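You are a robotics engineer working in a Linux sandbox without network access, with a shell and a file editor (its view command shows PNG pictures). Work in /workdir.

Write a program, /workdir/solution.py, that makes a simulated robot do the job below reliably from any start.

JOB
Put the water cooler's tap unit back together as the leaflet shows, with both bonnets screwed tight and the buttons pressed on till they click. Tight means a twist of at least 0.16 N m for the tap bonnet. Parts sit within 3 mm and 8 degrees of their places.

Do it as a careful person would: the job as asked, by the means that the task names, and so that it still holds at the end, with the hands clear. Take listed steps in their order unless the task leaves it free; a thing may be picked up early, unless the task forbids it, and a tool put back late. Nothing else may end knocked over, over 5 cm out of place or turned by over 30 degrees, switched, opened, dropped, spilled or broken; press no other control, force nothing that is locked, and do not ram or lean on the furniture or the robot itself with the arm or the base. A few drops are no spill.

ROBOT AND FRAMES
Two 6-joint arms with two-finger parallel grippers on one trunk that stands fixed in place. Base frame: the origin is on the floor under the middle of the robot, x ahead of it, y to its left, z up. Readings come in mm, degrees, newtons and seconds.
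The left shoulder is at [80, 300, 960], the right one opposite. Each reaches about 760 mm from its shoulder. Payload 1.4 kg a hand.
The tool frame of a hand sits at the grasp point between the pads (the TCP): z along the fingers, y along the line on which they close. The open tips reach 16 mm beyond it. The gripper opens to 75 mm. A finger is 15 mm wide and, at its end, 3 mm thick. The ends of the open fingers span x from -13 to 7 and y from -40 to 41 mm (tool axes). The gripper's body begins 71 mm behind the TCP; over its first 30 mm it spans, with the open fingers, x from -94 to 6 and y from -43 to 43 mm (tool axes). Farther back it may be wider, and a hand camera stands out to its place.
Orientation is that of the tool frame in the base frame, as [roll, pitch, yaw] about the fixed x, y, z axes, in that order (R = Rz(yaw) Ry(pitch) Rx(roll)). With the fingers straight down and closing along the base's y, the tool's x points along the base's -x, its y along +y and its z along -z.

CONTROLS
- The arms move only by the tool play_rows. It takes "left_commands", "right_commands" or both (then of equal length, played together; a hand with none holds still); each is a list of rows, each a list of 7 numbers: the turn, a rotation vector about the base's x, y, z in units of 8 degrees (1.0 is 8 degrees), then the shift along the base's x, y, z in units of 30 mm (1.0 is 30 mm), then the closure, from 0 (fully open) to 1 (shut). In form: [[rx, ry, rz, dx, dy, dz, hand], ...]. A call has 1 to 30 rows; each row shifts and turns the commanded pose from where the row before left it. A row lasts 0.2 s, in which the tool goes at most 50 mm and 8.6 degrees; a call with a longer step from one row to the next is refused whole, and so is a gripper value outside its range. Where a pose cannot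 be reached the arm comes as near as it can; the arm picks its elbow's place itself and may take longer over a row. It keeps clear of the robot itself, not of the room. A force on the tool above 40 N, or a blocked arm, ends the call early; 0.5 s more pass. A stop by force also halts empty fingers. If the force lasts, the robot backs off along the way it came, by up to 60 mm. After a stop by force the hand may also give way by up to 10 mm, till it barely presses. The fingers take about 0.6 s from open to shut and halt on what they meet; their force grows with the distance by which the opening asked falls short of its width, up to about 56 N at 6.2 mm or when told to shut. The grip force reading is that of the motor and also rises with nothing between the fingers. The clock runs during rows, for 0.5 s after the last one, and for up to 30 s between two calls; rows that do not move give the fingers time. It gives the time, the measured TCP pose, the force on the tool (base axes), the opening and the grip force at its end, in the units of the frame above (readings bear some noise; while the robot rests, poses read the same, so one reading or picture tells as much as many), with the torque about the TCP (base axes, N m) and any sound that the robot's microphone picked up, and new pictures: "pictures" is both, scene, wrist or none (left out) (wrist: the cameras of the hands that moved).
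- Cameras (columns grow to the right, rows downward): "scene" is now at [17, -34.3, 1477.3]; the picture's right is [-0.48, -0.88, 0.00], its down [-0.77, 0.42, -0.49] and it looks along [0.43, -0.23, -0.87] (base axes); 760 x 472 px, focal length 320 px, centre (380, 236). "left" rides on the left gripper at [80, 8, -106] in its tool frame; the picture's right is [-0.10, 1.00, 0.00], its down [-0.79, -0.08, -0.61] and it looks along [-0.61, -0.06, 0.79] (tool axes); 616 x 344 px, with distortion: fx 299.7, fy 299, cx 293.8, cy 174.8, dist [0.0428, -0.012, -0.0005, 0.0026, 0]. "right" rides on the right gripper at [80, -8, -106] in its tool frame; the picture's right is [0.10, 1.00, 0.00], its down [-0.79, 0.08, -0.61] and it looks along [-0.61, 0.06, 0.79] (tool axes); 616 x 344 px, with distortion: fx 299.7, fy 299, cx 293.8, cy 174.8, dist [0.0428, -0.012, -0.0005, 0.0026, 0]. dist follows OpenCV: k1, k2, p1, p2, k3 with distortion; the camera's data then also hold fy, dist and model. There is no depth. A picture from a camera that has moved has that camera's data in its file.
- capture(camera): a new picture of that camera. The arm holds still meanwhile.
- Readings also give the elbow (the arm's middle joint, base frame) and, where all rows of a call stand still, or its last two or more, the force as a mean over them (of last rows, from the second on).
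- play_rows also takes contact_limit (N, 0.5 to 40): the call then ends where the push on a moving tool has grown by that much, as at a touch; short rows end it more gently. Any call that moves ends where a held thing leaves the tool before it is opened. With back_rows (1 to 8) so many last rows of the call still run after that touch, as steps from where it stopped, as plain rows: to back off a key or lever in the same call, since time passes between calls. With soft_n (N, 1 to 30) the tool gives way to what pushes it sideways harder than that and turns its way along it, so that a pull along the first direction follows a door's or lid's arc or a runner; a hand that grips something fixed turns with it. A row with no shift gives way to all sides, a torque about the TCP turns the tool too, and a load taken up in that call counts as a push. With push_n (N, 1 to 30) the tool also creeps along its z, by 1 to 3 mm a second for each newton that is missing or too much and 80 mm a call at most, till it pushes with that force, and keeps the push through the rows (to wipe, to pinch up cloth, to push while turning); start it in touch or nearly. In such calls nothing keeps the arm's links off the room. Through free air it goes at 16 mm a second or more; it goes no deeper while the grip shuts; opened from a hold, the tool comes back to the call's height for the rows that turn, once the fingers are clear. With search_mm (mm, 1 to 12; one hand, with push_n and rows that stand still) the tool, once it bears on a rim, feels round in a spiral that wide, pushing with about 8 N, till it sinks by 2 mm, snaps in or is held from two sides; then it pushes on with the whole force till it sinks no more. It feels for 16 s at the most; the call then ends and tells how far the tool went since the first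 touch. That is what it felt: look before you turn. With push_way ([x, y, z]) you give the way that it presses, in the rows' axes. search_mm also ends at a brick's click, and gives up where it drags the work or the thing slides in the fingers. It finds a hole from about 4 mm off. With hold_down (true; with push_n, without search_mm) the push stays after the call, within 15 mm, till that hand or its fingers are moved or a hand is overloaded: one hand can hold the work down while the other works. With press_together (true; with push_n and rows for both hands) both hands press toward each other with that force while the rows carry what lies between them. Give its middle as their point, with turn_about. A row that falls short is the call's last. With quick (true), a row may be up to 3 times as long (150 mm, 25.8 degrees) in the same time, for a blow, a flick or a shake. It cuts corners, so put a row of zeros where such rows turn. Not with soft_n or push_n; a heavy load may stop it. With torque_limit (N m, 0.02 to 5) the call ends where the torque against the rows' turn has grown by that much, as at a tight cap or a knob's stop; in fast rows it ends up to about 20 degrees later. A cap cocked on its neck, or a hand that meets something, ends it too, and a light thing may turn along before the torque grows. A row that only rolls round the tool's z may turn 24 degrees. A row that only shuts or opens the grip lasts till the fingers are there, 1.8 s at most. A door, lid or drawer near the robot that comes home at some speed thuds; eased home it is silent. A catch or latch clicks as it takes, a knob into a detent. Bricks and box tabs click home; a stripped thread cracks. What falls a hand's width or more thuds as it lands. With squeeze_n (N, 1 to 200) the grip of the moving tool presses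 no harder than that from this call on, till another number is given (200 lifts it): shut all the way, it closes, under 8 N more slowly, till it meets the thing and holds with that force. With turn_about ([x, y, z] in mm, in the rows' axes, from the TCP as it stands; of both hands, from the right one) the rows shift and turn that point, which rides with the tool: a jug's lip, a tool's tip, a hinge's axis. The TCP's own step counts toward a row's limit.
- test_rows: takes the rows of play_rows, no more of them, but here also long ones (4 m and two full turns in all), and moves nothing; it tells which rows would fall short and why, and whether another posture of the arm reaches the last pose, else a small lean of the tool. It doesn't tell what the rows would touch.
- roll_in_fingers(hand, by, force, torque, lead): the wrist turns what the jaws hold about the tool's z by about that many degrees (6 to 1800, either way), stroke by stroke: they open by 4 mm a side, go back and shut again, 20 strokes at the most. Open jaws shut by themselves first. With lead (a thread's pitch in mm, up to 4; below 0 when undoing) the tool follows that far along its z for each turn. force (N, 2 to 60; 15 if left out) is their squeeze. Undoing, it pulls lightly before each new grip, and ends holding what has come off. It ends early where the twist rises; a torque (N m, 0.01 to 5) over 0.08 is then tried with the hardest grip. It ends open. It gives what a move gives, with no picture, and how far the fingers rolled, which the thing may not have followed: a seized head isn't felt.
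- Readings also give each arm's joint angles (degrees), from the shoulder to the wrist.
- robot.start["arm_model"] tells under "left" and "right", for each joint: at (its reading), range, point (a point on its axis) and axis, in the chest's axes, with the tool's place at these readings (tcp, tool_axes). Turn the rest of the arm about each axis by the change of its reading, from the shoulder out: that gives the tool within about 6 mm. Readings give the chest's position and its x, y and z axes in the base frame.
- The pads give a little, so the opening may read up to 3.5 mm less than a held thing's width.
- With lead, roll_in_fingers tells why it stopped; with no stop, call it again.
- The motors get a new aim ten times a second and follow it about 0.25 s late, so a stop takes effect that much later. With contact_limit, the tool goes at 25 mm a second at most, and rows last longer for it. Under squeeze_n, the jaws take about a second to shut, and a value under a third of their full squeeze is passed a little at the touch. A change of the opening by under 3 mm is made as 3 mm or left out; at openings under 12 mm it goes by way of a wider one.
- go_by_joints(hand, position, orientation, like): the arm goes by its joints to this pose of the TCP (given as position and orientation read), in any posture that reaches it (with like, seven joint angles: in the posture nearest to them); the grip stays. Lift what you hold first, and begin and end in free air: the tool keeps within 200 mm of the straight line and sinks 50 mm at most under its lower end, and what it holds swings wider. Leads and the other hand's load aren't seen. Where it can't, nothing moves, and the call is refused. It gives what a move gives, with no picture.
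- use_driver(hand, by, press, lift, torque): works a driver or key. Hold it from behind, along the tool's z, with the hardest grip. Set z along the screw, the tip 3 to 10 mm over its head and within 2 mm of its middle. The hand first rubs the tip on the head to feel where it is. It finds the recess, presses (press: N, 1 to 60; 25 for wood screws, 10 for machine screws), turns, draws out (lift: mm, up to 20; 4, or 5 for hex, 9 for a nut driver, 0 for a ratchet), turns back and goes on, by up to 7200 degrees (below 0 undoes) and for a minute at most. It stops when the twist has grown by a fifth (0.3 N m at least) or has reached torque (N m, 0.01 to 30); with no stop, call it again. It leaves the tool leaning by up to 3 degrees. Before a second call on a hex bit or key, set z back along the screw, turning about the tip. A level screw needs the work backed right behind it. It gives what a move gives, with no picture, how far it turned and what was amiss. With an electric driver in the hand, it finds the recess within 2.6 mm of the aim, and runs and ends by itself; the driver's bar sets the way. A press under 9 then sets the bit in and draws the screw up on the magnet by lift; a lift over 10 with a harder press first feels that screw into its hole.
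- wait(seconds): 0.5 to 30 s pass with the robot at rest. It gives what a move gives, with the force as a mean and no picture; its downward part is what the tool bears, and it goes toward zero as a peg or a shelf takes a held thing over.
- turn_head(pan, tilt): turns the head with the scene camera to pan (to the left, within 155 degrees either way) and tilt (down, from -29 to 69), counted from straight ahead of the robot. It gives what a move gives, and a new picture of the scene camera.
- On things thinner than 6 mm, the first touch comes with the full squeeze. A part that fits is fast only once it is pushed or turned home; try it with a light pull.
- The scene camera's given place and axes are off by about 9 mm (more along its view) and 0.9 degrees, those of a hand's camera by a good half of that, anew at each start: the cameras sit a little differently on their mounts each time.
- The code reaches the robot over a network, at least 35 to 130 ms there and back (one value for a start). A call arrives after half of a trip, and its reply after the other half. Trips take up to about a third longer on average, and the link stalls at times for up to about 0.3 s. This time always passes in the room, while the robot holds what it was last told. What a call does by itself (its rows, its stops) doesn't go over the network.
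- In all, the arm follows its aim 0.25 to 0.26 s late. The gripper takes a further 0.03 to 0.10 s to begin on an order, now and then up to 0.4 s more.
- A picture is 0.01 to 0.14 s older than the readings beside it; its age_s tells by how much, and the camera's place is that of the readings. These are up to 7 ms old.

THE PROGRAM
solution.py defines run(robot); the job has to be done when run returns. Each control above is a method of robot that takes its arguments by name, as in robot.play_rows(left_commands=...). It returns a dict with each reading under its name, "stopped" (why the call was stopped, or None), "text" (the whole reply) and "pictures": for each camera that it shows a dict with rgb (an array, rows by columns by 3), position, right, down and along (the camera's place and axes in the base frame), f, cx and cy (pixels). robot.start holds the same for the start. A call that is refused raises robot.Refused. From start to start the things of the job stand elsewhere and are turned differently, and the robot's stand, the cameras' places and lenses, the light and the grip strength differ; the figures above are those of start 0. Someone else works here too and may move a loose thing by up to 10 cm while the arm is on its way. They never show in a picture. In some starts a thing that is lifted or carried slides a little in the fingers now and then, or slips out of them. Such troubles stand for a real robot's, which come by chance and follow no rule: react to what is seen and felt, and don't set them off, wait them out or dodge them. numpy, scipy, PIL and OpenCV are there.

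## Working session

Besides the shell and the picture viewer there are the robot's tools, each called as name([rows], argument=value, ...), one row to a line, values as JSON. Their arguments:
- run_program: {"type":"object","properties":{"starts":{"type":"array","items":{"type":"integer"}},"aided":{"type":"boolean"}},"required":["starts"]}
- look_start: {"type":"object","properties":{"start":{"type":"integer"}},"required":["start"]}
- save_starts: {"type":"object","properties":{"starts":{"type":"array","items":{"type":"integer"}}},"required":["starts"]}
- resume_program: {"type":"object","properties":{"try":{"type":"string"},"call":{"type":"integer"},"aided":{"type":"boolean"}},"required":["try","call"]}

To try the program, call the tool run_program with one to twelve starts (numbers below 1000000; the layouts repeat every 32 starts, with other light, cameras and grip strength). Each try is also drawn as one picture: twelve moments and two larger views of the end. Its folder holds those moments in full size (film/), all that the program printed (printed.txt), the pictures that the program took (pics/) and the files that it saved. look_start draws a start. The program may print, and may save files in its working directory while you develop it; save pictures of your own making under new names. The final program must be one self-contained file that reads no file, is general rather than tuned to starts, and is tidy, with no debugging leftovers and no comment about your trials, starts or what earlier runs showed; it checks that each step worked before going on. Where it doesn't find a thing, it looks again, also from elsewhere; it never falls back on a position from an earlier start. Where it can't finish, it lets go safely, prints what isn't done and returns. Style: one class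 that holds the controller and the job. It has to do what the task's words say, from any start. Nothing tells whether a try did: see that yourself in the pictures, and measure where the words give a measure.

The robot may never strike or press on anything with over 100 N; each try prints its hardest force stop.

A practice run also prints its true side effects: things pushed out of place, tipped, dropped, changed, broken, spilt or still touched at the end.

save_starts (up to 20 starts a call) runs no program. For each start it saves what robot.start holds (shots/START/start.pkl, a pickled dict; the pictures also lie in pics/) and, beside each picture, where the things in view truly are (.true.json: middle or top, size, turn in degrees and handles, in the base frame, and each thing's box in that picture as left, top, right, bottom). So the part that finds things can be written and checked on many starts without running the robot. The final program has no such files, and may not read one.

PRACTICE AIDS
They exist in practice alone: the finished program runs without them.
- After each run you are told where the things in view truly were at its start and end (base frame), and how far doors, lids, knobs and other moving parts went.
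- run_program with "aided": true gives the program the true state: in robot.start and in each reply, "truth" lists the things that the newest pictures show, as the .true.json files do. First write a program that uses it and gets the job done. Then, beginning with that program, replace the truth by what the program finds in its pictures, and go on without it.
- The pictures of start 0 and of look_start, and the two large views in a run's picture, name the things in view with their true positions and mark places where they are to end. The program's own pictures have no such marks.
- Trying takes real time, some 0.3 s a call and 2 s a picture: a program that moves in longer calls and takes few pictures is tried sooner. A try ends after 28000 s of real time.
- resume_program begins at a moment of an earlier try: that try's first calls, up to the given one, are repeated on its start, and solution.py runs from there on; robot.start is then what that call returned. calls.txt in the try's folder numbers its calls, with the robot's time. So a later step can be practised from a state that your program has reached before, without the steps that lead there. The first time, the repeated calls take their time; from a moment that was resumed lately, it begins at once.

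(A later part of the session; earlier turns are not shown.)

```bash
cd /workdir; cat src/c_see.py
```

```text
class TapUnitJob:
    """Controller and job. One Kalman filter holds the arms' errors and every thing's pose."""

    # ------------------------------------------------------------ what is known

    def set_up_beliefs(self, start):
        self.state, self.doubt, self.things = np.zeros(0), np.zeros((0, 0)), []
        self.head = self.add_thing('head', None, None, np.eye(4), [0] * 7)
        self.eye = self.add_thing('scene', None, self.head, np.eye(4), [0.8 * DEG] * 3 + [7, 7, 10, 0.006])
        self.add_thing('plate', MOUNT_PLATE, None, np.eye(4), [0] * 7)
        self.mat = self.add_thing('mat', MAT, None, shift(390, 0, TABLE), [0] * 7)
        self.unit = self.add_thing('unit', UNIT, self.mat, np.eye(4), [0] * 7)
        for frame, corners in SURROUNDINGS:
            self.things.append(SimpleNamespace(name='room', model=shape([corners]), parent=self.mat, frame=frame,
                                               known=True, states=self.head.states, arm=False))
        self.parts = [self.add_thing(name, SHAPES[name.split()[-1]], self.mat, np.eye(4), [0] * 7) for name in PARTS]
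        for part in self.parts:
            part.kind, part.known, part.doubted, part.home, part.drags = part.name.split()[-1], False, False, None, 0
        self.hands = [self.add_hand(name, side, start) for name, side in zip(HANDS, (1, -1))]

    def add_states(self, spreads):
        first, count = len(self.state), len(spreads)
        self.state = np.r_[self.state, np.zeros(count)]
        self.doubt = np.pad(self.doubt, (0, count))
        self.doubt[first:, first:] = np.diag(np.square(spreads))
        return np.arange(first, first + count)

    def add_thing(self, name, model, parent, frame, spreads):
        """Its states: turn and shift in the parent's axes, and the error of its size or lens."""
        thing = SimpleNamespace(name=name, model=model, parent=parent, frame=frame, known=model is not None,
                                states=self.add_states(spreads), arm=False)
        self.things.append(thing)
        return thing

    def add_hand(self, name, side, start):
        """Its states: each joint's fixed error, its drift with the posture, and the shoulder's shift."""
        hand = SimpleNamespace(name=name, side=side, shoulder=np.array([60, 300 * side, 960.0]), arm=True, held=None,
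                               states=self.add_states([*JOINT_ERROR, *DRIFT, 2, 2, 2]))
        frames, link = forward(hand.shoulder, TRUED_POSTURE), np.eye(15)
        link[12:, :6] = -joint_twists(frames, frames[-1, :3, 3])[3:]
        own = np.ix_(hand.states, hand.states)
        self.doubt[own] = link @ self.doubt[own] @ link.T
        reading = self.tool_reading(hand, start)
        hand.joints, hand.opening, hand.lash = backward(hand.shoulder, reading), start[name + '_opening'], 0
        mount = inverse(reading) @ camera_pose(start['pictures'][name])
        hand.mount = mount
        hand.camera = self.add_thing(name, None, hand, mount, [0.5 * DEG] * 3 + [4, 4, 5.5, 0.004])
        hand.fingers = [self.add_thing('finger', model, hand, np.eye(4), [0, 0, 0, 0, 0.15, 0, 0])
                        for model in FINGERS]
        for model in (PALM, STALK):
            self.add_thing('body', model, hand, np.eye(4), [0] * 7)
        self.note_posture(hand, reading, hand.opening)
        return hand

    @staticmethod
    def tool_reading(hand, reply):
        axes = Rotation.from_euler('xyz', reply[hand.name + '_orientation'], degrees=True).as_matrix()
        return pose(axes, reply[hand.name + '_position'])

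    def note_posture(self, hand, reading, opening):
        joints = backward(hand.shoulder, reading)
        if np.isnan(joints).any():
            joints = hand.joints
        moved = np.abs(joints - hand.joints)
        keep = np.exp(-np.linalg.norm(moved) / (60 * DEG) - 0.04 * np.minimum(moved / (0.3 * DEG), 1))
        drift = hand.states[6:12]
        self.state[drift] *= keep
        self.doubt[drift] *= keep[:, None]
        self.doubt[:, drift] *= keep
        self.doubt[drift, drift] += (1 - keep ** 2) * DRIFT ** 2
        frames = forward(hand.shoulder, joints)
        hand.lash = (hand.lash + hand.joints - joints).clip(-BACKLASH, BACKLASH)
        hand.joints, hand.opening = joints, opening
        hand.flex = -FLEX * joint_twists(frames, carry(frames[-1], HAND_MASS_CENTRE))[5]
        for finger, side in zip(hand.fingers, (1, -1)):
            finger.frame = shift(y=side * opening / 2)

    def joint_error(self, hand):
        return self.state[hand.states[:6]] + self.state[hand.states[6:12]] + hand.flex + hand.lash

    def true_joints(self, hand):
        return hand.joints + self.joint_error(hand)

    def base(self, hand):
        return hand.shoulder + self.state[hand.states[12:]]

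    def links(self, hand, joints=None):
        return forward(self.base(hand), self.true_joints(hand) if joints is None else joints)

    def where(self, thing):
        if thing is None:
            return np.eye(4)
        if thing.arm:
            return self.links(thing)[-1]
        return self.where(thing.parent) @ self.local(thing)

    def local(self, thing):
        change = self.state[thing.states]
        return pose(turn(change[:3]) @ thing.frame, thing.frame[:3, 3] + change[3:6])

    def twists(self, thing):
        """How a thing's true pose changes with the states."""
        if thing is None:
            return np.zeros((6, len(self.state)))
        if thing.arm:
            out = self.twists(None)
            out[:, thing.states[:12]] = np.tile(joint_twists(self.links(thing), 0), 2)
            out[3:, thing.states[12:]] = np.eye(3)
            return out
        out, axes = self.twists(thing.parent), self.where(thing.parent)[:3, :3]
        out[:3, thing.states[:3]] = out[3:, thing.states[3:6]] = axes
        out[3:, thing.states[:3]] = skew(self.where(thing)[:3, 3]) @ axes
        return out

    def put(self, thing, parent, frame, turns, shifts, about=None):
        """Believe afresh that a thing is at this world pose and rides with this parent."""
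        thing.parent, thing.frame, thing.known = parent, inverse(self.where(parent)) @ frame, True
        self.state[thing.states] = self.doubt[thing.states] = self.doubt[:, thing.states] = 0
        self.loosen(thing, turns, shifts, about)

    def loosen(self, thing, turns, shifts, about=None):
        """Adds doubt: turns in degrees about a point, and shifts, both in the parent's frame."""
        spread = np.eye(6)
        if about is not None:
            spread[3:, :3] = skew(about - self.local(thing)[:3, 3])
        spread = spread * np.r_[np.ones(3) * turns * DEG, np.ones(3) * shifts]
        self.doubt[np.ix_(thing.states[:6], thing.states[:6])] += spread @ spread.T

    # ------------------------------------------------------------ fitting models to pictures

    def open_view(self, name, picture):
        if name == 'scene':
            camera, self.head.frame = self.eye, camera_pose(picture)
        else:
            hand = self.hands[HANDS.index(name)]
            camera = hand.camera
            self.note_posture(hand, camera_pose(picture) @ inverse(hand.mount), hand.opening)
        return SimpleNamespace(camera=camera, rgb=picture['rgb'], given=lens_of(picture),
                               image=edge_image(picture['rgb']), maps={})

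    def lens(self, view):
        zoom = 1 + self.state[view.camera.states[6]]
        return SimpleNamespace(**{**vars(view.given), 'focal': view.given.focal * zoom})

    def pixels(self, view, points):
        local = carry(inverse(self.where(view.camera)), np.reshape(points, (-1, 3)))
        return np.where(local[:, 2:] > 15, project(self.lens(view), local), -100)

    def covered(self, view, points, owner=None):
        """Which world points lie behind a known thing or an arm."""
        eye, out = self.where(view.camera)[:3, 3], np.zeros(len(points), bool)
        for thing in self.things:
            if thing.known and not (thing.model is STALK and thing.parent is view.camera.parent):
                back = inverse(self.where(thing))
                margin = -0.25 if thing is owner else 0.8
                out[~out] = hidden(thing.model.walls, carry(back, eye), carry(back, points[~out]), margin)
        for hand in self.hands:
            if view.camera is not hand.camera:
                rays, centres = (eye - points)[:, None], arm_balls(self.links(hand))
                along = (((centres - points[:, None]) * rays).sum(2) / (rays ** 2).sum(2)).clip(0, 1)
                miss = np.linalg.norm(points[:, None] + along[..., None] * rays - centres, axis=2)
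                out |= (miss < ARM_BALLS[:, 4]).any(1)
        return out

    def trace(self, view, thing):
        """Edge points of a thing that the picture should show."""
        frame, lens = self.where(thing), self.lens(view)
        placed = inverse(self.where(view.camera)) @ frame
        marks = outline(thing.model, lens, placed, 2.5 if thing.model.radius < 80 else 4.0)
        points = carry(frame, marks.points)
        marks = subset(marks, in_picture(lens, self.pixels(view, points), 4) & (points[:, 2] > TABLE - 3))
        return subset(marks, ~self.covered(view, carry(frame, marks.points), thing))

    def linearise(self, traces):
        """Pixels and normals of traced edges, and how they move: pixels = rates @ gains @ states."""
        pixels, normals, rates, gains = [], [], [], []
        for number, (view, thing, marks) in enumerate(traces):
            frame, lens = self.where(thing), self.lens(view)
            swell = (marks.points - thing.model.middle) @ frame[:3, :3].T / thing.model.radius
            points = carry(frame, marks.points) + swell * self.state[thing.states[6]]
            here, moves = self.pixels(view, points), pixel_rates(lens, self.where(view.camera), points)
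            normal = unit(self.pixels(view, points + 0.1 * marks.way @ frame[:3, :3].T) - here)[:, ::-1] * [1, -1]
            rate = np.zeros((len(points), 2, 8 * len(traces)))
            rate[:, :, 8 * number:8 * number + 8] = np.dstack([moves, moves[..., 3:] @ swell[..., None], here - lens.centre])
            gain = np.vstack([self.twists(thing) - self.twists(view.camera), np.zeros((2, len(self.state)))])
            gain[6, thing.states[6]] = gain[7, view.camera.states[6]] = 1
            for pile, item in zip((pixels, normals, rates, gains), (here, normal, rate, gain)):
                pile.append(item)
        return [np.concatenate(pile) for pile in (pixels, normals, rates, gains)]

    def trace_all(self, views, group):
        """The traces of all things in all pictures, and for each point the number of its trace."""
        traces = [(view, thing, self.trace(view, thing)) for view, thing in product(views, group)]
        traces = [trace for trace in traces if len(trace[2].points)]
        return traces, np.repeat(np.arange(len(traces)), [len(marks.points) for _, _, marks in traces])

    def blurred_maps(self, view, blur):
        if not view.maps:
            view.maps[0] = np.array(edge_maps(view.image), np.float16)
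        if blur not in view.maps:
            view.maps[blur] = np.array([(cv2.GaussianBlur(m, (0, 0), blur) - cv2.blur(m, (8 * blur + 1,) * 2))
                                        * np.sqrt(blur) for m in view.maps[0].astype(np.float32)], np.float16)
        return view.maps[blur]

    def search(self, views, group, random):
        """Anneal random guesses over all that the doubt allows; gives the best change of state."""
        traces, owners = self.trace_all(views, group)
        if len(owners) < 12:
            return 0
        pixels, normals, rates, gains = self.linearise(traces)
        some = np.linspace(0, len(pixels) - 1, min(len(pixels), 220)).astype(int)
        pixels, rates, owners = pixels[some], rates[some], owners[some]
        bins = np.round(np.arctan2(normals[some, 1], normals[some, 0]) * 8 / np.pi).astype(int) % 8
        values, vectors = np.linalg.eigh(self.doubt)
        root = vectors * np.sqrt(values.clip(0))
        moves, sizes, ways = np.linalg.svd(rates.reshape(2 * len(pixels), -1) @ gains @ root, full_matrices=False)
        count = min(int((sizes > 0.8 * np.sqrt(len(pixels))).sum()), 8)
        if not count:
            return 0
        moves, spread = (moves * sizes)[:, :count].T.astype(np.float32), sizes[:count] / np.sqrt(len(pixels))
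        guesses = 1.2 * random.standard_normal((int(np.clip(60 * np.prod(spread.clip(1.5) / 1.5), 400, 8000)), count))
        for blur in (4, 4, 4, 2, 2, 2, 1, 1, 1)[0 if spread[0] > 6 else 4:]:
            spots = (pixels + 0.5 + (guesses @ moves).reshape(len(guesses), -1, 2)).astype(int)
            merit = 0
            for number, (view, _, _) in enumerate(traces):
                column, row = spots[:, owners == number].clip(0, view.given.size - 1).T
                merit += self.blurred_maps(view, blur)[bins[owners == number, None], row, column].sum(0, float) / len(pixels)
            best = guesses[np.argsort(0.002 * (guesses ** 2).sum(1) - merit)[:15 * blur]]
            step = np.minimum(0.6 * blur / spread, 0.6)
            guesses = np.vstack([best, np.repeat(best, 20, 0) + step * random.standard_normal((20 * len(best), count))])
        return root @ ways[:count].T @ best[0]

    def refine(self, views, group, prior, reaches):
        """Pulls the state onto the nearest edges. Gives the share of them found and the doubt removed."""
        traces, owners = self.trace_all(views, group)
        if len(owners) < 12:
            return SimpleNamespace(support=-1, state=prior)
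        for reach in reaches:
            pixels, normals, rates, gains = self.linearise(traces)
            offsets, strength = np.hstack([find_edges(view.image, pixels[owners == number], normals[owners == number], reach)
                                           for number, (view, _, _) in enumerate(traces)])
            rates, spread = np.einsum('na,nak->nk', normals, rates), self.doubt @ gains.T
            wanted, left = offsets + rates @ gains @ (self.state - prior), offsets
            trust = strength ** 4 / (strength ** 4 + 2.5 ** 4) / 0.5 ** 2 / (1 + np.bincount(owners) / 30)[owners]
            for scale in (reach / 2, reach / 3, reach / 3):
                weighted = rates.T * trust / (1 + (left / scale) ** 2) ** 2
                gain = spread @ np.linalg.inv(np.eye(len(gains)) + weighted @ rates @ gains @ spread)
                self.state = prior + gain @ weighted @ wanted
                left = wanted - rates @ gains @ (self.state - prior)
        return SimpleNamespace(support=np.mean((np.abs(left) < 0.8) & (strength > 1.6)), state=self.state,
                               learnt=gain @ weighted @ rates @ spread.T, details=(traces, owners, pixels, normals, offsets, left, strength))

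    def fit(self, views, group, need=0.55, tries=1):
        """Matches things to pictures and learns from them if the share of edges found reaches need.

        Returns that share, or -1 where the pictures can't show them.
        """
        sizes = [thing.states[6] for thing in group]
        self.state[sizes] = self.doubt[sizes] = self.doubt[:, sizes] = 0
        self.doubt[sizes, sizes] = 0.25 ** 2
        prior, matches = self.state, []
        for attempt in range(tries):
            start = best.state if attempt % 3 else prior
            self.state = start
            self.state = start + self.search(views, group, np.random.default_rng(attempt))
            matches.append(self.refine(views, group, prior, (6, 5, 4, 3, 3, 2, 1.6)[0 if attempt % 2 else 4:]))
            best = max(matches, key=lambda match: match.support)
            if best.support > 0.82:
                break
        self.state = prior
        if best.support > 0:
            self.report_fit(views, group, *best.details, best.support)
        if best.support >= need:
            self.state = best.state
            self.doubt -= (best.learnt + best.learnt.T) / 2
        return best.support

    def report_fit(self, *details):
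        pass
```

```bash
cd /workdir; cat src/d_move.py
```

```text
    # ------------------------------------------------------------ room to move

    def obstacles(self, hand, without=()):
        """All that this hand's arm must not touch."""
        boxes = [bounds(self.where(self.mat), TABLE_TOP), bounds(np.eye(4), HEAD_POST)]
        for thing in self.things:
            if thing.known and thing.parent is not hand and not any(thing is other for other in without):
                frame = self.where(thing)
                boxes += [bounds(frame, piece.corners) for piece in thing.model.walls]
        other = self.other(hand)
        for centre, radius in zip(arm_balls(self.links(other)), ARM_BALLS[:, 4]):
            boxes.append(bounds(shift(*centre), lathe((radius, -radius), (radius, radius), sides=4)))
        return np.array(boxes)

    def other(self, hand):
        return self.hands[hand is self.hands[0]]

    def hand_points(self, opening, load=None, grasp=None):
        """Surface of the hand and its load in the tool's frame, each point with the room it needs."""
        tip, rest, palm = self.skins['hand']
        finger = np.vstack([tip, rest]) + [0, opening / 2, 0, 0]
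        points = [finger, finger * [1, -1, 1, 1], palm]
        if load is not None:
            surface = carry(self.local(load) if grasp is None else grasp, self.skins[load.kind])
            points.append(np.pad(surface, ((0, 0), (0, 1))))
        return np.vstack(points)

    def clearance(self, hand, joints, points, obstacles, enough=40.0):
        """Least room round the arm and the hand's points. The wrist must also stay ahead of the shoulder."""
        frames = self.links(hand, joints)
        ahead = (frames[4] - frames[0])[:3, 3] @ frames[0, :3, 0]
        arm = min((distances(obstacles, arm_balls(frames)[3:]) - ARM_BALLS[3:, 4]).min(), ahead - 50)
        middle = (points[:, :3].min(0) + points[:, :3].max(0)) / 2
        size = np.linalg.norm(points[:, :3] - middle, axis=1).max()
        near = distances(obstacles, carry(frames[-1], [middle]))[:, 0] < size + enough
        if arm < 0 or not near.any():
            return min(arm, enough)
        return min(arm, enough, (distances(obstacles[near], carry(frames[-1], points[:, :3])) - points[:, 3]).min())

    def reach(self, hand, frame):
        """True joint angles for a tool pose, or None."""
        joints = backward(self.base(hand), frame)
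        return joints if self.spare(hand, joints, frame) > 0 else None

    def spare(self, hand, joints, frame):
        """Degrees left to a joint's limit, or to where a straight elbow makes the readings useless."""
        left = slack(joints - self.joint_error(hand))
        if left > 0:
            unshifted = backward(hand.shoulder, frame)
            straighter, other = sorted((unshifted[2], joints[2]))
            left = min(left, slack(unshifted) + 2 * DEG, 15 * DEG + 1.3 * straighter - other)
        return left / DEG

    def way_is_free(self, hand, start, goal, points, obstacles, margins, wanted):
        """Walks a straight line of joint angles in strides that the clearance allows.

        The room needed grows from the margins at the two ends to what is wanted.
        """
        sweep = max(np.abs(goal - start) @ [750, 750, 500, 320, 250, 130], 1)
        share = 0
        while share < 1:
            need = min(min(margins + 0.004 * wanted * sweep * np.array([share, 1 - share])), wanted)
            room = self.clearance(hand, start + share * (goal - start), points, obstacles, 70)
            if room < need:
                return False
            share += max(1.5 * (room - need), 12) / sweep
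        return True

    def find_way(self, hand, goal, wanted):
        """Corners of a way from the present joint angles to the goal that leaves the room wanted, or None."""
        start, obstacles = self.true_joints(hand), self.obstacles(hand)
        points, random = self.hand_points(hand.opening, hand.held), self.random
        ends = [self.clearance(hand, joints, points, obstacles) - 3 for joints in (start, goal)]
        if self.way_is_free(hand, start, goal, points, obstacles, ends, wanted):
            return [goal]
        trees = [[([start], ends[0])], [([goal], ends[1])]]
        for attempt in range(900):
            mine, theirs = trees[attempt % 2], trees[1 - attempt % 2]
            path, margin = mine[random.integers(len(mine)) if attempt > 24 else 0]
            if attempt % 6 > 3:
                via = path[-1] + random.uniform(0, 0.7) * (theirs[0][0][0] - path[-1])
                via += random.normal([0, -14, -8, 0, 0, 0], [12, 14, 14, 20, 12, 15]) * DEG * random.uniform(0.3, 1.6)
            else:
                step = random.normal([-50, 0, 55], [45, 35, 55]) if attempt % 6 < 2 else random.normal([-10, 0, 15], [20, 70, 25])
                via = backward(self.base(hand), shift(*step * random.uniform(0.5, 1.6)) @ self.links(hand, path[-1])[-1])
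            if (slack(via - self.joint_error(hand)) < DEG or self.clearance(hand, via, points, obstacles) < wanted + 3
                    or not self.way_is_free(hand, path[-1], via, points, obstacles, (margin, wanted), wanted)):
                continue
            mine.append((path + [via], wanted))
            for rest, last in sorted(theirs, key=lambda node: len(node[0]) + np.linalg.norm(node[0][-1] - via))[:4]:
                if self.way_is_free(hand, via, rest[-1], points, obstacles, (wanted, last), wanted):
                    way = path + [via] + rest[::-1]
                    return (way[::-1] if attempt % 2 else way)[1:]
        return None

    # ------------------------------------------------------------ moving

    def set_up_motion(self, start):
        def padded(points, room):
            return np.pad(points, ((0, 0), (0, 1)), constant_values=room)

        tip, *rest = FINGERS[0].pieces
        self.skins = {kind: skin(model.walls, 10 if model.radius > 50 else 6) for kind, model in SHAPES.items()}
        self.skins['hand'] = padded(skin([tip], 4), 0), padded(skin(rest, 10), 1), padded(skin(PALM.pieces + STALK.pieces, 12), 2)
        for hand in self.hands:
            hand.command, hand.closure = self.tool_reading(hand, start), 0.0
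            hand.sag, hand.friction = np.zeros(6), FRICTION.copy()
        self.reply, self.sounds, self.random = start, '', np.random.default_rng(1)

    def take_reply(self, reply):
        self.reply = reply
        self.sounds += str(reply.get('heard', ''))
        for hand in self.hands:
            self.note_posture(hand, self.tool_reading(hand, reply), reply[hand.name + '_opening'])
        return reply

    def play(self, hand, aims, **options):
        """Sends joint aims as rows. Returns whether all of them ran."""
        steps, last = [], backward(hand.shoulder, hand.command)
        for aim in aims:
            count = int(np.nan_to_num(np.abs(aim - last) @ ARM_SWEEP) / 100) + 1
            steps += list(np.linspace(np.where(np.isnan(last), aim, last), aim, count + 1)[1:])
            last = aim
        rows = []
        for aim in steps:
            frame = forward(hand.shoulder, aim)[-1]
            row = np.r_[rotation_vector(frame @ inverse(hand.command)) / DEG / 8, (frame - hand.command)[:3, 3] / 30]
            parts = int(max(np.linalg.norm(row[:3]), np.linalg.norm(row[3:]) / 1.5)) + 1
            rows += [[*map(float, row / parts), hand.closure]] * parts
            hand.command = frame
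        for first in range(0, len(rows), 30):
            reply = self.take_reply(self.robot.play_rows(**{hand.name + '_commands': rows[first:first + 30]}, **options))
            if reply['stopped'] or 'commanded pose is now' in reply['text'] or 'out of reach' in reply['text']:
                hand.command = self.tool_reading(hand, reply)
                return False
        return True

    def follow(self, hand, path, learn=0.4, lead=0, **options):
        """Runs along true joint angles, leading each joint by its friction, its play and the force wanted."""
        path = np.array([self.true_joints(hand), *path])
        steps = np.diff(path, axis=0)
        way = np.tanh(steps / (0.03 * DEG)) * (np.ptp(path, axis=0) > 0.1 * DEG)
        aims = path[1:] - self.joint_error(hand) + hand.sag + way * hand.friction + lead
        aims = (aims + way * BACKLASH + np.abs(way) * hand.lash).clip(JOINT_LOW - 2 * DEG, JOINT_HIGH + 2 * DEG)
        done, last = self.play(hand, aims, **options), steps[-3:].sum(0)
        if done:
            hand.lash = np.where(np.abs(last) > 0.8 * DEG, -np.sign(last) * BACKLASH, hand.lash)
        if done and learn:
            lag = aims[-1] - hand.joints - hand.sag - way[-1] * hand.friction
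            lag = lag.clip(-DEG, DEG) * (np.abs(way[-1]) > 0.9)
            hand.sag += learn * lag
            hand.friction = (hand.friction + 0.12 * lag * way[-1]).clip(0.4 * FRICTION, 2.2 * FRICTION)
        return done

    def travel(self, hand, frame, rooms=ROOMS):
        """Goes to a tool pose by a free way. Returns whether it got there."""
        goal = self.reach(hand, frame)
        return goal is not None and self.go(hand, goal, rooms)

    def go(self, hand, joints, rooms=ROOMS):
        """Takes the widest way that it finds, and a narrow one more slowly."""
        for room in rooms:
            way = self.find_way(hand, joints, room)
            if way:
                break
        else:
            return False
        path, last = [], self.true_joints(hand)
        for corner in way:
            count = int(np.abs(corner - last) @ ARM_SWEEP / (room * (2 if hand.held else 3.2))) + 2
            shares = np.linspace(0, 1, count + 1)[1:, None]
            path += list(last + (0.3 * (1 - np.cos(np.pi * shares)) + 0.4 * shares) * (corner - last))
            last = corner
        return self.follow(hand, path, learn=0.6)

    def line(self, hand, goal, start=None, about=(0, 0, 0), stride=6.0):
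        """Joint angles along a straight line of a point on the tool."""
        start = self.where(hand) if start is None else start
        first, last = carry(start, about), carry(goal, about)
        spin = rotation_vector(goal @ inverse(start))
        count = int(max(np.linalg.norm(last - first), 90 * np.linalg.norm(spin)) / stride) + 1
        return [backward(self.base(hand), pose(turn(share * spin) @ start, first + share * (last - first))
                         @ shift(*-np.array(about))) for share in np.linspace(0, 1, count + 1)[1:]]

    def glide(self, hand, goal, about=(0, 0, 0), stride=6.0, **options):
        path = self.line(hand, goal, about=about, stride=stride)
        return not np.isnan(path).any() and self.follow(hand, path, **options)

    def miss(self, hand, goal, about):
        here = self.where(hand)
        return np.r_[rotation_vector(goal @ inverse(here)), carry(goal, about) - carry(here, about)]

    def nudge(self, hand, goal, about, allowed, **options):
        """Small move with as few joints as will do, since each joint that slips adds its own error."""
        joints, scale = self.true_joints(hand), np.array(allowed) * [DEG, DEG, DEG, 1, 1, 1]
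        frames = self.links(hand, joints)
        rates = joint_twists(frames, carry(frames[-1], about)) / scale[:, None]
        wanted, options_by_cost = self.miss(hand, goal, about) / scale, []
        for pattern in range(1, 64):
            used = pattern >> np.arange(6) & 1 > 0
            step = np.zeros(6)
            step[used] = np.linalg.lstsq(rates[:, used], wanted, rcond=1e-4)[0]
            scatter = used * np.where(np.abs(step) < 0.25 * DEG, 0.17, 0.12) * DEG
            cost = ((rates @ step - wanted) ** 2).sum() + ((rates * scatter) ** 2).sum() + ((step / (4 * DEG)) ** 2).sum()
            options_by_cost.append((slack(hand.joints + step) < min(slack(hand.joints), -DEG), cost, pattern, step))
        step = min(options_by_cost)[-1]
        count = int(np.linalg.norm(wanted[3:] * scale[3:]) / 5) + 1
        return self.follow(hand, joints + np.linspace(0, 1, count + 1)[1:, None] * step, **options)

    def settle(self, hand, goal, about=(0, 0, 0), allowed=(1, 1, 1.5, 0.7, 0.7, 1), tries=8, **options):
        """Nudges till the tool's turn (degrees) and a point's place miss by no more than allowed."""
        scale = np.array(allowed) * [DEG, DEG, DEG, 1, 1, 1]
        for attempt in range(tries + 1):
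            miss = np.abs(self.miss(hand, goal, about) / scale).max()
            if miss < 1 + 0.06 * attempt:
                return True
            if attempt == tries or not self.nudge(hand, goal, about, allowed, **options):
                return False

    def set_opening(self, hand, opening, **options):
        hand.closure = float(np.clip(1 - opening / 75, 0, 1))
        rows = [[0.0] * 6 + [hand.closure]] * 2
        return self.take_reply(self.robot.play_rows(**{hand.name + '_commands': rows}, **options))

    def look(self, camera):
        return self.open_view(camera.name, self.robot.capture(camera=camera.name)['pictures'][camera.name])

    def press(self, hand, force, point, **options):
        """Pushes down at a point of the tool by bending the soft joints."""
        joints = self.true_joints(hand)
        ramp = np.linspace(0.2, 1, 6)[:, None] * self.bend(hand, joints, force, point)
        return self.follow(hand, [joints] * len(ramp), learn=0, lead=ramp, **options)

    def bend(self, hand, joints, force, point):
        frames = self.links(hand, joints)
        return -force * joint_twists(frames, carry(frames[-1], point))[5] / STIFFNESS

    def let_up(self, hand):
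        self.follow(hand, [self.true_joints(hand)] * 2, learn=0)

    @staticmethod
    def insist(condition, trouble):
        if not condition:
            raise RuntimeError(trouble)

    def park(self, hand):
        joints = np.array([40 * hand.side, 3, 88, 72, 0, 0]) * DEG
        if np.abs(hand.joints - joints).max() > 5 * DEG:
            self.insist(self.go(hand, joints + self.joint_error(hand)), f'the {hand.name} hand did not get out of the way')
```

```bash
cd /workdir; cat src/e_find.py; cat src/e_plan.py
```

```text
    # ------------------------------------------------------------ finding things

    def find_mat(self, view):
        """Places the mat where its outline holds the most teal. Returns whether its edges fit there."""
        x, y = np.mgrid[0:1000:4, -800:800:4]
        pixels = self.pixels(view, np.dstack([x, y, np.full(x.shape, TABLE)])).reshape(*x.shape, 2)
        red, green, blue = np.moveaxis(sample(np.log(view.rgb.astype(np.float32) + 5), pixels), -1, 0)
        teal = (green - red > 0.2) & (np.abs(blue - green) < 0.6 * (green - red))
        size = np.ptp(MAT.corners, axis=0)[1::-1] / 4
        score = cv2.blur(teal.astype(np.float32), tuple(size.round().astype(int)), borderType=cv2.BORDER_CONSTANT)
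        best = np.unravel_index(score.argmax(), x.shape)
        frame = shift(x[best] - MAT.middle[0], y[best], TABLE)
        self.put(self.mat, None, frame, (0, 0, 0.05), (12, 12, 0))
        self.put(self.unit, self.mat, frame, (0, 0, 0.1), (0.4, 0.4, 0))
        return score.max() > 0.3 and self.fit([view], [self.unit, self.mat], 0.6, 4) >= 0.6

    def chart(self, view):
        """Keeps a picture for searching: its camera's place over the mat, and the table as it shows it."""
        mat = self.where(self.mat)
        view.back, view.lens = inverse(self.where(view.camera)) @ mat, self.lens(view)
        pixels = self.pixels(view, carry(mat, CHART)).reshape(*CHART.shape[:2], 2)
        free = in_picture(view.lens, pixels[1::3, 1::3], 3)
        free[free] = ~self.covered(view, carry(mat, CHART[1::3, 1::3][free]))
        free = cv2.resize(cv2.erode(free.astype(np.uint8), None), CHART.shape[1::-1], interpolation=cv2.INTER_NEAREST) > 0
        red, green, blue = cv2.split(np.log(cv2.GaussianBlur(view.rgb.astype(np.float32), (0, 0), 0.7) + 5))
        view.colours = cv2.merge([(red + green + blue) / 3, red - green, blue - (red + green) / 2])
        view.chart = sample(view.colours, pixels)
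        on_mat = free & (np.abs(CHART - MAT.middle) < np.ptp(MAT.corners, axis=0) / 2 + 20 * Z).all(2)
        if on_mat.sum() > 300:
            view.camera.teal = np.median(view.chart[on_mat], axis=0)
        view.colours, view.chart = view.colours - view.camera.teal, view.chart - view.camera.teal
        sight = inverse(view.back)[:3, 3] - CHART
        view.weight = free * unit(sight)[..., 2] ** 4 * 1e5 / (sight ** 2).sum(2)
        return view

    @staticmethod
    def colour_misfit(colours, part):
        *colour, spread = COLOURS[part.name]
        return (((colours - np.float32(colour)) / np.float32([0.5, spread, spread])) ** 2).sum(-1)

    def candidates(self, views, part, rest, allowed):
        """Poses at which the part's footprint has its colour and stands out from what is round it."""
        weight = sum(view.weight for view in views)
        chart = (sum(view.chart * view.weight[..., None] for view in views) / (weight[..., None] + 1e-9)).astype(np.float32)
        half, lying = int(part.model.radius / CELL) + 6, abs(rest[2, 2]) < 0.9
        yaws = np.arange(0, 180, 6 if part.model.radius > 50 else 20 if lying else 180) * DEG
        scores, seen = [], (weight > 0).astype(np.float32)
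        for yaw in yaws:
            footprint = np.zeros((2 * half + 1,) * 2, np.float32)
            corners = carry(turn(Z * yaw) @ rest, part.model.corners)[:, 1::-1] / CELL + half
            cv2.fillConvexPoly(footprint, cv2.convexHull(corners.round().astype(np.int32)), 1)
            kernels = cv2.erode(footprint, None), cv2.dilate(footprint, None, iterations=5) - cv2.dilate(footprint, None)
            inside, around = (cv2.filter2D(chart, -1, k) / (cv2.filter2D(seen, -1, k)[..., None] + 1) for k in kernels)
            contrast = np.linalg.norm((inside - around) * np.float32([0.6, 1, 1]), axis=2)
            scores.append(np.sqrt(contrast) / (1 + self.colour_misfit(inside, part) / 8))
        score, best = np.max(scores, axis=0) * allowed * seen, np.argmax(scores, axis=0)
        peaks = np.argwhere((score == cv2.dilate(score, None, iterations=5)) & (score > 0))
        peaks = peaks[np.argsort(-score[tuple(peaks.T)])[:12]]
        return [shift(*CHART[i, k, :2]) @ turn(Z * (yaws[best[i, k]] + flip)) @ rest
                for i, k in peaks for flip in (0, np.pi)[:1 + lying]]

    def verify(self, views, part, frame, stages=((2.0, 3, 2), (0.7, 3, 1))):
        """Slides a pose to where the part's edges fit all pictures best. Gives its merit and that pose.

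        Each stage has a stride, a number of strides to either side and a blur. A plain sighting has a merit over 1.
        """
        model = part.model
        inner = np.vstack([0.55 * piece.corners + 0.45 * piece.middle for piece in model.pieces])
        turns = (-1, -0.5, 0, 0.5, 1) if abs(frame[2, 2]) < 0.9 or model.radius > 50 else (0,)
        for stride, count, blur in stages:
            middle, span = carry(frame, model.middle), range(-count, count + 1)
            steps = np.array(list(product(turns, span, span))) * [3 / model.radius, 1, 1] * stride
            merits, total, misfit, reach = np.zeros(len(steps)), 0.15, 0, int(stride * count / CELL)
            cells = tuple(slice(max(index - reach, 0), index + reach + 1) for index in chart_cell(middle))
            for view in sorted(views, key=lambda view: -view.weight[cells].max())[:5]:
                weight, placed = np.sqrt(view.weight[cells].max()), view.back @ frame
                if not weight:
                    break
                marks = outline(model, view.lens, placed, max(2, model.radius / 10))
                marks = subset(marks, ~hidden(model.walls, inverse(placed)[:3, 3], marks.points, -0.25))
                pixels, ahead = (project(view.lens, carry(placed, marks.points + k * marks.way)) for k in (0, 0.1))
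                bins = np.round(azimuth((ahead - pixels).T) * 8 / np.pi + 4).astype(int) % 8
                rates = pixel_rates(view.lens, shift(*-middle) @ inverse(view.back), carry(frame, marks.points) - middle)
                spots = (pixels + 0.5 + (rates[..., 2:5] @ steps.T).transpose(2, 0, 1)).astype(int).clip(0, view.lens.size - 1)
                merits += weight * self.blurred_maps(view, blur)[bins, spots[..., 1], spots[..., 0]].mean(1, float)
                colour = np.median(sample(view.colours, project(view.lens, carry(placed, inner))), axis=0)
                misfit += weight * min(self.colour_misfit(colour, part), 12)
                total += weight
            yaw, dx, dy = steps[merits.argmax()]
            frame = shift(*middle + [dx, dy, 0]) @ turn(Z * yaw) @ shift(*-middle) @ frame
        return merits.max() / (total + misfit / 8) / (0.035 if model.radius > 50 else 0.06), frame

    def locate(self, views, part, rests):
        """Looks for a part in charted pictures, where no other known thing is.

        Gives the two likeliest poses, each after its merit.
        """
        part.known, mat, coarse = False, self.where(self.mat), CHART[::2, ::2]
        allowed = np.ones(coarse.shape[:2], bool)
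        for thing in (thing for thing in self.things if thing.known and thing is not self.mat):
            taken = np.array([bounds(inverse(mat) @ self.where(thing), piece.corners) for piece in thing.model.pieces])
            allowed &= distances(taken, coarse.reshape(-1, 3)).min(0).reshape(allowed.shape) > 5
        allowed = allowed.repeat(2, 0).repeat(2, 1) & (CHART[..., 0] > TABLE_EDGE)
        frames = [frame for rest in rests for frame in self.candidates(views, part, rest, allowed)]
        found = [self.verify(views, part, frame) for frame in frames]
        if max((merit for merit, _ in found), default=0) < 1.6 and part.model.radius < 30:
            tiles = CHART[8::17, 8::17][cv2.dilate(allowed.astype(np.uint8), None, iterations=8)[8::17, 8::17] > 0]
            guesses = [shift(x, y) @ rests[0] for x, y, _ in tiles]
            if abs(rests[0][2, 2]) < 0.9:
                spots = [carry(frame, part.model.middle) for _, frame in sorted(found, key=lambda match: -match[0])[:6]]
                guesses = [shift(x, y) @ turn(Z * yaw * DEG) @ rests[0] for x, y, _ in spots for yaw in range(0, 360, 30)]
            rough = [self.verify(views, part, guess, ((2.5, 7, 2),))[1] for guess in guesses]
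            found += [self.verify(views, part, frame, ((0.8, 3, 1),)) for frame in rough]
        best = []
        for merit, frame in sorted(found, key=lambda match: -match[0]):
            cell = chart_cell(carry(frame, part.model.middle))
            if allowed[cell] and merit > 0.45 and len(best) < 2:
                best.append((merit, mat @ frame))
                cv2.circle(allowed.view(np.uint8), (int(cell[1]), int(cell[0])), 15, 0, -1)
        return best

    def lay(self, part, frame, turns, shifts):
        """Believes that a part lies on the table at this pose."""
        middle = carry(inverse(self.where(self.mat)) @ frame, part.model.middle)
        self.put(part, self.mat, frame, (0, 0, turns), (shifts, shifts, 0.3), middle)

    def confirm(self, view, part, frame, rests):
        """Tries a part's ways of lying round a likely place on a fresh picture. Returns whether one fits."""
        spot, options = carry(frame, part.model.middle) * [1, 1, 0] + TABLE * Z, [frame]
        for rest in rests:
            yaws = range(0, 360, 30) if abs(rest[2, 2]) < 0.9 else (0,)
            options += [shift(*spot) @ turn(Z * yaw * DEG) @ rest for yaw in yaws if part.model.radius < 50]
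        supports = []
        for option in options:
            self.lay(part, option, 10, 5)
            supports.append(self.fit([view], [part], np.inf))
        self.lay(part, options[np.argmax(supports)], 10, 5)
        if part.model.radius > 50:
            self.loosen(part, (6, 6, 0), (0, 0, 4))
        need = self.least_support(part) + 0.12
        fits = self.fit([view], [part], need, 3) >= need
        others = [self.middle(other) for other in self.parts if other.known and other.parent is self.mat and other is not part]
        part.known = (fits and self.verify([view], part, self.local(part), ((0.7, 1, 1),))[0] > 0.9
                      and all(np.linalg.norm(self.middle(part) - other) > 8 for other in others))
        return part.known

    def middle(self, thing):
        return carry(self.where(thing), thing.model.middle)

    # ------------------------------------------------------------ choosing grasps

    def rate_pose(self, hand, frame, opening, obstacles):
        """How much room and reach a tool pose leaves; None where it has too little."""
        joints = backward(self.base(hand), frame)
        spare = self.spare(hand, joints, frame)
        if spare < 2:
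            return None
        points = self.hand_points(opening)
        tips = points[:, 3] == 0
        tip = self.clearance(hand, joints, points[tips], obstacles, 4) + self.leeway / 3
        body = self.clearance(hand, joints, points[~tips], obstacles, 14) + self.leeway if tip > 0.5 else 0
        if body < 1:
            return None
        strain = 1.5 * joints[4] ** 2 + 0.5 * joints[5] ** 2 + np.interp(joints[2] / DEG, (24, 38, 55), (11, 2, 0))
        failed = sum(np.abs(frame - tried)[:3, :3].max() < 0.2 and np.linalg.norm(frame - tried) < 25 for tried in self.setbacks)
        return tip + 2 * np.sqrt(body) + 1.5 * np.sqrt(min(spare, 16)) - strain - 4 * failed

    def rate_poses(self, hand, frames, opening, obstacles):
        """The ratings of several poses, or None if one of them won't do."""
        ratings = []
        for frame in frames:
            ratings.append(self.rate_pose(hand, frame, opening, obstacles))
            if ratings[-1] is None:
                return None
        return ratings

    @staticmethod
    def backed_off(tool, distance):
        """A tool pose drawn back between straight up and along the fingers."""
        return shift(*distance * unit(Z - tool[:3, 2])) @ tool

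    def best_spin(self, hand, poses, hold, opening, rise, obstacles, twist=0):
        """Best of a part's poses for a grasp, with room to come, go and twist: its rating and that pose."""
        rated = [(self.rate_pose(hand, frame @ hold, opening, obstacles), frame) for frame in poses if (frame @ hold)[2, 2] < 0.2]
        for rating, frame in sorted((entry for entry in rated if entry[0] is not None), key=lambda entry: -entry[0]):
            tool = frame @ hold
            steps = shift(z=rise) @ tool, self.backed_off(tool, 20), self.backed_off(tool, 50), frame @ turn(-Z * twist) @ hold
            ratings = self.rate_poses(hand, steps, opening, obstacles)
            if ratings:
                return min(rating, ratings[0] + 1), frame
        return None

    def equal_poses(self, part, frame):
        step = 180 if part.model.radius > 50 else 5 if self.leeway else 10
        return [frame @ turn(Z * spin * DEG) for spin in range(0, 360, step)]

    def ways_to_take(self, part, frame, bank=0):
        """Rating and spun pose by hand and grasp, for a part that lies at frame.

        With bank, the hand may come tipped sideways; the part rights itself between the closing pads.
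        """
        ways = {}
        for hand in self.hands:
            obstacles = self.obstacles(hand, [part])
            for number, grasp in enumerate(GRASPS[part.kind]):
                poses = self.equal_poses(part, frame)
                for spun, angle in product(poses, (bank, -bank) if bank else ()):
                    pad, axis = carry(spun @ grasp.hold, PAD), unit(np.cross((spun @ grasp.hold)[:3, 1], Z))
                    poses.append(shift(*pad) @ turn(axis * angle * DEG) @ shift(*-pad) @ spun)
                best = self.best_spin(hand, poses, grasp.hold, grasp.width + 2 * self.gap(), 15, obstacles)
                if best:
                    ways[hand.name, number] = best
        return ways

    def gap(self):
        return GAP - self.leeway / 3

    def ways_to_seat(self, part, side):
        """The same for its seat. What goes under the taps may be brought with its far side raised."""
        ways, home = {}, self.where(self.unit) @ seat(part.kind, side)
        edge, rise = part.model.corners[part.model.corners[:, 2] < 1, 0].max(), SEATS[part.kind][1] + 5
        for hand in self.hands:
            obstacles = self.obstacles(hand, [part])
            for tilt in TILTS.get(part.kind, (0,)):
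                frame = home @ shift(-edge) @ turn(-Y * tilt * DEG) @ shift(edge)
                for number, grasp in enumerate(GRASPS[part.kind]):
                    best = self.best_spin(hand, self.equal_poses(part, frame), grasp.hold, grasp.width + 6, rise, obstacles,
                                          20 * DEG * (part.kind == 'bonnet'))
                    if best and tilt and self.body_room(hand, best[1] @ grasp.hold, grasp.width + 6, obstacles) < 8:
                        continue
                    if best and best[0] - tilt / 4 > ways.get((hand.name, number), (-99,))[0]:
                        ways[hand.name, number] = best[0] - tilt / 4, best[1]
        return ways

    def body_room(self, hand, frame, opening, obstacles):
        points = self.hand_points(opening)
        return self.clearance(hand, backward(self.base(hand), frame), points[points[:, 3] > 0], obstacles, 14)

    def best_move(self, part, sources, targets, side=None):
        """The carry that suits both ends best, or None. It ends at a seat, or with no side on the mat."""
        moves = []
        for name, number in sorted(sources.keys() & targets.keys()):
            (first, source), (last, target) = sources[name, number], targets[name, number]
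            grasp = GRASPS[part.kind][number]
            moves.append(SimpleNamespace(
                part=part, hand=self.hands[HANDS.index(name)], grasp=grasp, number=number, side=side, guide=None,
                spin=inverse(self.where(part)) @ source, aside=np.eye(4), toe=np.zeros(3), end=0, pull=None,
                target=inverse(self.where(self.mat if side is None else self.unit)) @ target,
                rating=min(first, last) + 0.2 * (first + last) + grasp.merit))
        return max(moves, key=lambda move: move.rating, default=None)

    def free_rests(self, part):
        """Poses in which a part can be laid down on the mat, clear of everything else."""
        mat = self.where(self.mat)
        obstacles = np.array([bounds(self.where(thing), piece.corners) for thing in self.things
                              if thing.known and thing is not part for piece in thing.model.pieces])
        grid = np.array([[x, y, 8] for x in range(-180, 20, 20) for y in range(-340, 341, 20)], float)
        room = np.minimum(distances(obstacles, carry(mat, grid)).min(0), part.model.radius + 60)
        merit = room - 0.08 * np.linalg.norm(carry(mat, grid)[:, :2] - [400, 0], axis=1)
        if part.home is not None:
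            yield mat @ part.home
        for _ in range(4):
            spot = grid[merit.argmax()]
            merit[np.linalg.norm(grid - spot, axis=1) < 130] = -np.inf
            for rest in RESTS[part.kind]:
                turned = part.model.radius > 50 or abs(rest[2, 2]) < 0.9
                for yaw in range(0, 180 if part.model.radius > 50 else 360, 45) if turned else (0,):
                    frame = mat @ shift(*spot[:2]) @ turn(Z * yaw * DEG) @ rest
                    points = carry(frame, self.skins[part.kind])
                    if points[:, 2].min() < TABLE + 3 and distances(obstacles, points).min() > 12:
                        yield frame

    def plan_stop(self, hand):
        """A carry that lays down what a hand holds, or None."""
        part, held = hand.held, {(hand.name, hand.move.number): (20, np.eye(4))}
        for self.leeway, frame in product((0, 3), self.free_rests(part)):
            stop = self.best_move(part, held, self.ways_to_take(part, frame))
            if stop:
                return stop
        return None

    def plan_detour(self, part, sources, targets):
        """First carry of a way to the seat over one or two stops on the mat, or None."""
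        stops, options = [], []
        for frame in self.free_rests(part):
            ways = self.ways_to_take(part, frame)
            first, last = self.best_move(part, sources, ways), self.best_move(part, ways, targets)
            stops.append((first, ways, last))
            if first and last:
                options.append((min(first.rating, last.rating), first))
                if options[-1][0] > 17 or len(options) > 5:
                    break
        if not options:
            for (first, ways, _), (_, others, last) in product(stops, stops):
                between = first and last and self.best_move(part, ways, others)
                if between:
                    options.append((min(first.rating, between.rating, last.rating), first))
        return max(options, key=lambda option: option[0], default=(0, None))[1]

    def ways_to_hook(self, part, pull):
        """Poses that put one fingertip just over a part's rear edge, from where it can sink and pull."""
        frame, way = self.where(part), unit(pull)
        surface, middle = carry(frame, self.skins[part.kind]), carry(frame, part.model.middle)
        edge = np.r_[(middle + 0.8 * way * ((surface - middle) @ way).min())[:2], surface[:, 2].max()]
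        sink = shift(z=-0.15 * np.ptp(surface[:, 2]))
        for hand in self.hands:
            obstacles = self.obstacles(hand, [part])
            for lean, swing, roll, side in product(DRAG_LEANS, range(-45, 46, 5), (-10, 0, 10), (1, -1)):
                axes = tool_axes(azimuth(edge - hand.shoulder) + swing * DEG, lean * DEG, roll * DEG)
                corners = carry(axes, FINGERS[side < 0].pieces[0].corners + side * DRAG_OPENING / 2 * Y)
                tool = pose(axes, edge - corners[corners[:, 2] < corners[:, 2].min() + 0.5].mean(0))
                steps = [shift(*share * pull) @ sink @ tool for share in (0, 0.3, 0.6, 1)] + [self.backed_off(tool, 50)]
                rating = abs(way @ axes[:3, 1]) < 0.6 and self.rate_poses(hand, steps, DRAG_OPENING, obstacles)
                if rating:
                    yield SimpleNamespace(part=part, hand=hand, pull=pull, sink=sink, rating=min(rating),
                                          hold=inverse(frame) @ shift(z=2) @ tool, tip=carry(inverse(tool), edge))

    def plan_drag(self, part):
        """A way to draw a hemmed-in part into the open, or None."""
        frame, things, options = self.where(part), self.obstacles(self.hands[0], [part])[1:], []
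        surface = carry(frame, self.skins[part.kind])
        for length, way in product((40, 75), ring(1, 0, 12)):
            room = [distances(things, surface + step * way).min() for step in range(0, length + 1, 5)]
            if min(room) > min(room[0] - 1.5, 4) and room[-1] > 12:
                ratings = [rating for rating, _ in self.ways_to_take(part, shift(*length * way) @ frame).values()]
                options.append((np.mean(sorted(ratings + [0] * 3)[-3:]) - length / 20, length * way))
        for merit, pull in sorted(options, key=lambda option: -option[0]):
            drag = merit > 8 and max(self.ways_to_hook(part, pull), key=lambda drag: drag.rating, default=None)
            if drag:
                return drag
        return None

    def plan(self, parts, side):
        """The next carry towards getting one of these parts onto its seat. Failing that a drag, or a tight carry."""
        bank, options = BANKS.get(parts[0].kind, 0), []
        for self.leeway, bank, penalty in ((0, 0, 0), (0, bank, 2), (3, bank, 7)):
            targets = self.ways_to_seat(parts[0], side)
            sources = [self.ways_to_take(part, self.where(part), bank) for part in parts]
            moves = [self.best_move(part, ways, targets, side) for part, ways in zip(parts, sources)]
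            move = max(filter(None, moves), key=lambda move: move.rating, default=None)
            for part, ways in zip(parts, sources):
                move = move or (ways and self.plan_detour(part, ways, targets))
            if move:
                options.append((move.rating - penalty, self.leeway, move))
                if move.rating > 9:
                    break
            for part, ways in zip(parts, sources):
                hemmed = not options or max((rating for rating, _ in ways.values()), default=0) < 9
                drag = penalty and hemmed and part.parent is self.mat and part.drags < 2 and self.plan_drag(part)
                if drag:
                    return drag
        for part in parts:
            part.known = bool(options) or part.parent is self.unit
        self.insist(options, f'found no way to grasp the {parts[0].name} and seat it')
        _, self.leeway, move = max(options, key=lambda option: option[0])
        return move

    def plan_strokes(self, part):
        """Hand, grasp and range of spins with which an upright bonnet can be turned farthest."""
        frame, spins, options = shift(*self.where(part)[:3, 3]), np.arange(-120, 121, 5) * DEG, []
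        for hand in self.hands:
            obstacles = self.obstacles(hand, [part])
            for grasp in (grasp for grasp in GRASPS[part.kind] if 50 <= grasp.lean <= 80):
                tools = [frame @ turn(Z * spin) @ grasp.hold for spin in spins]
                ratings = np.array([self.rate_pose(hand, tool, STROKE_OPENING, obstacles) or 0 for tool in tools])
                for low, count in product(range(len(spins)), range(4, 19, 2)):
                    span = ratings[low:low + count + 1]
                    if len(span) > count and span.min() > 8:
                        options.append((count + span.min() + grasp.merit, hand, grasp, spins[low + count], spins[low]))
        self.insist(options, 'found no room to turn the bonnet')
        return max(options, key=lambda option: option[0])[1:]
```

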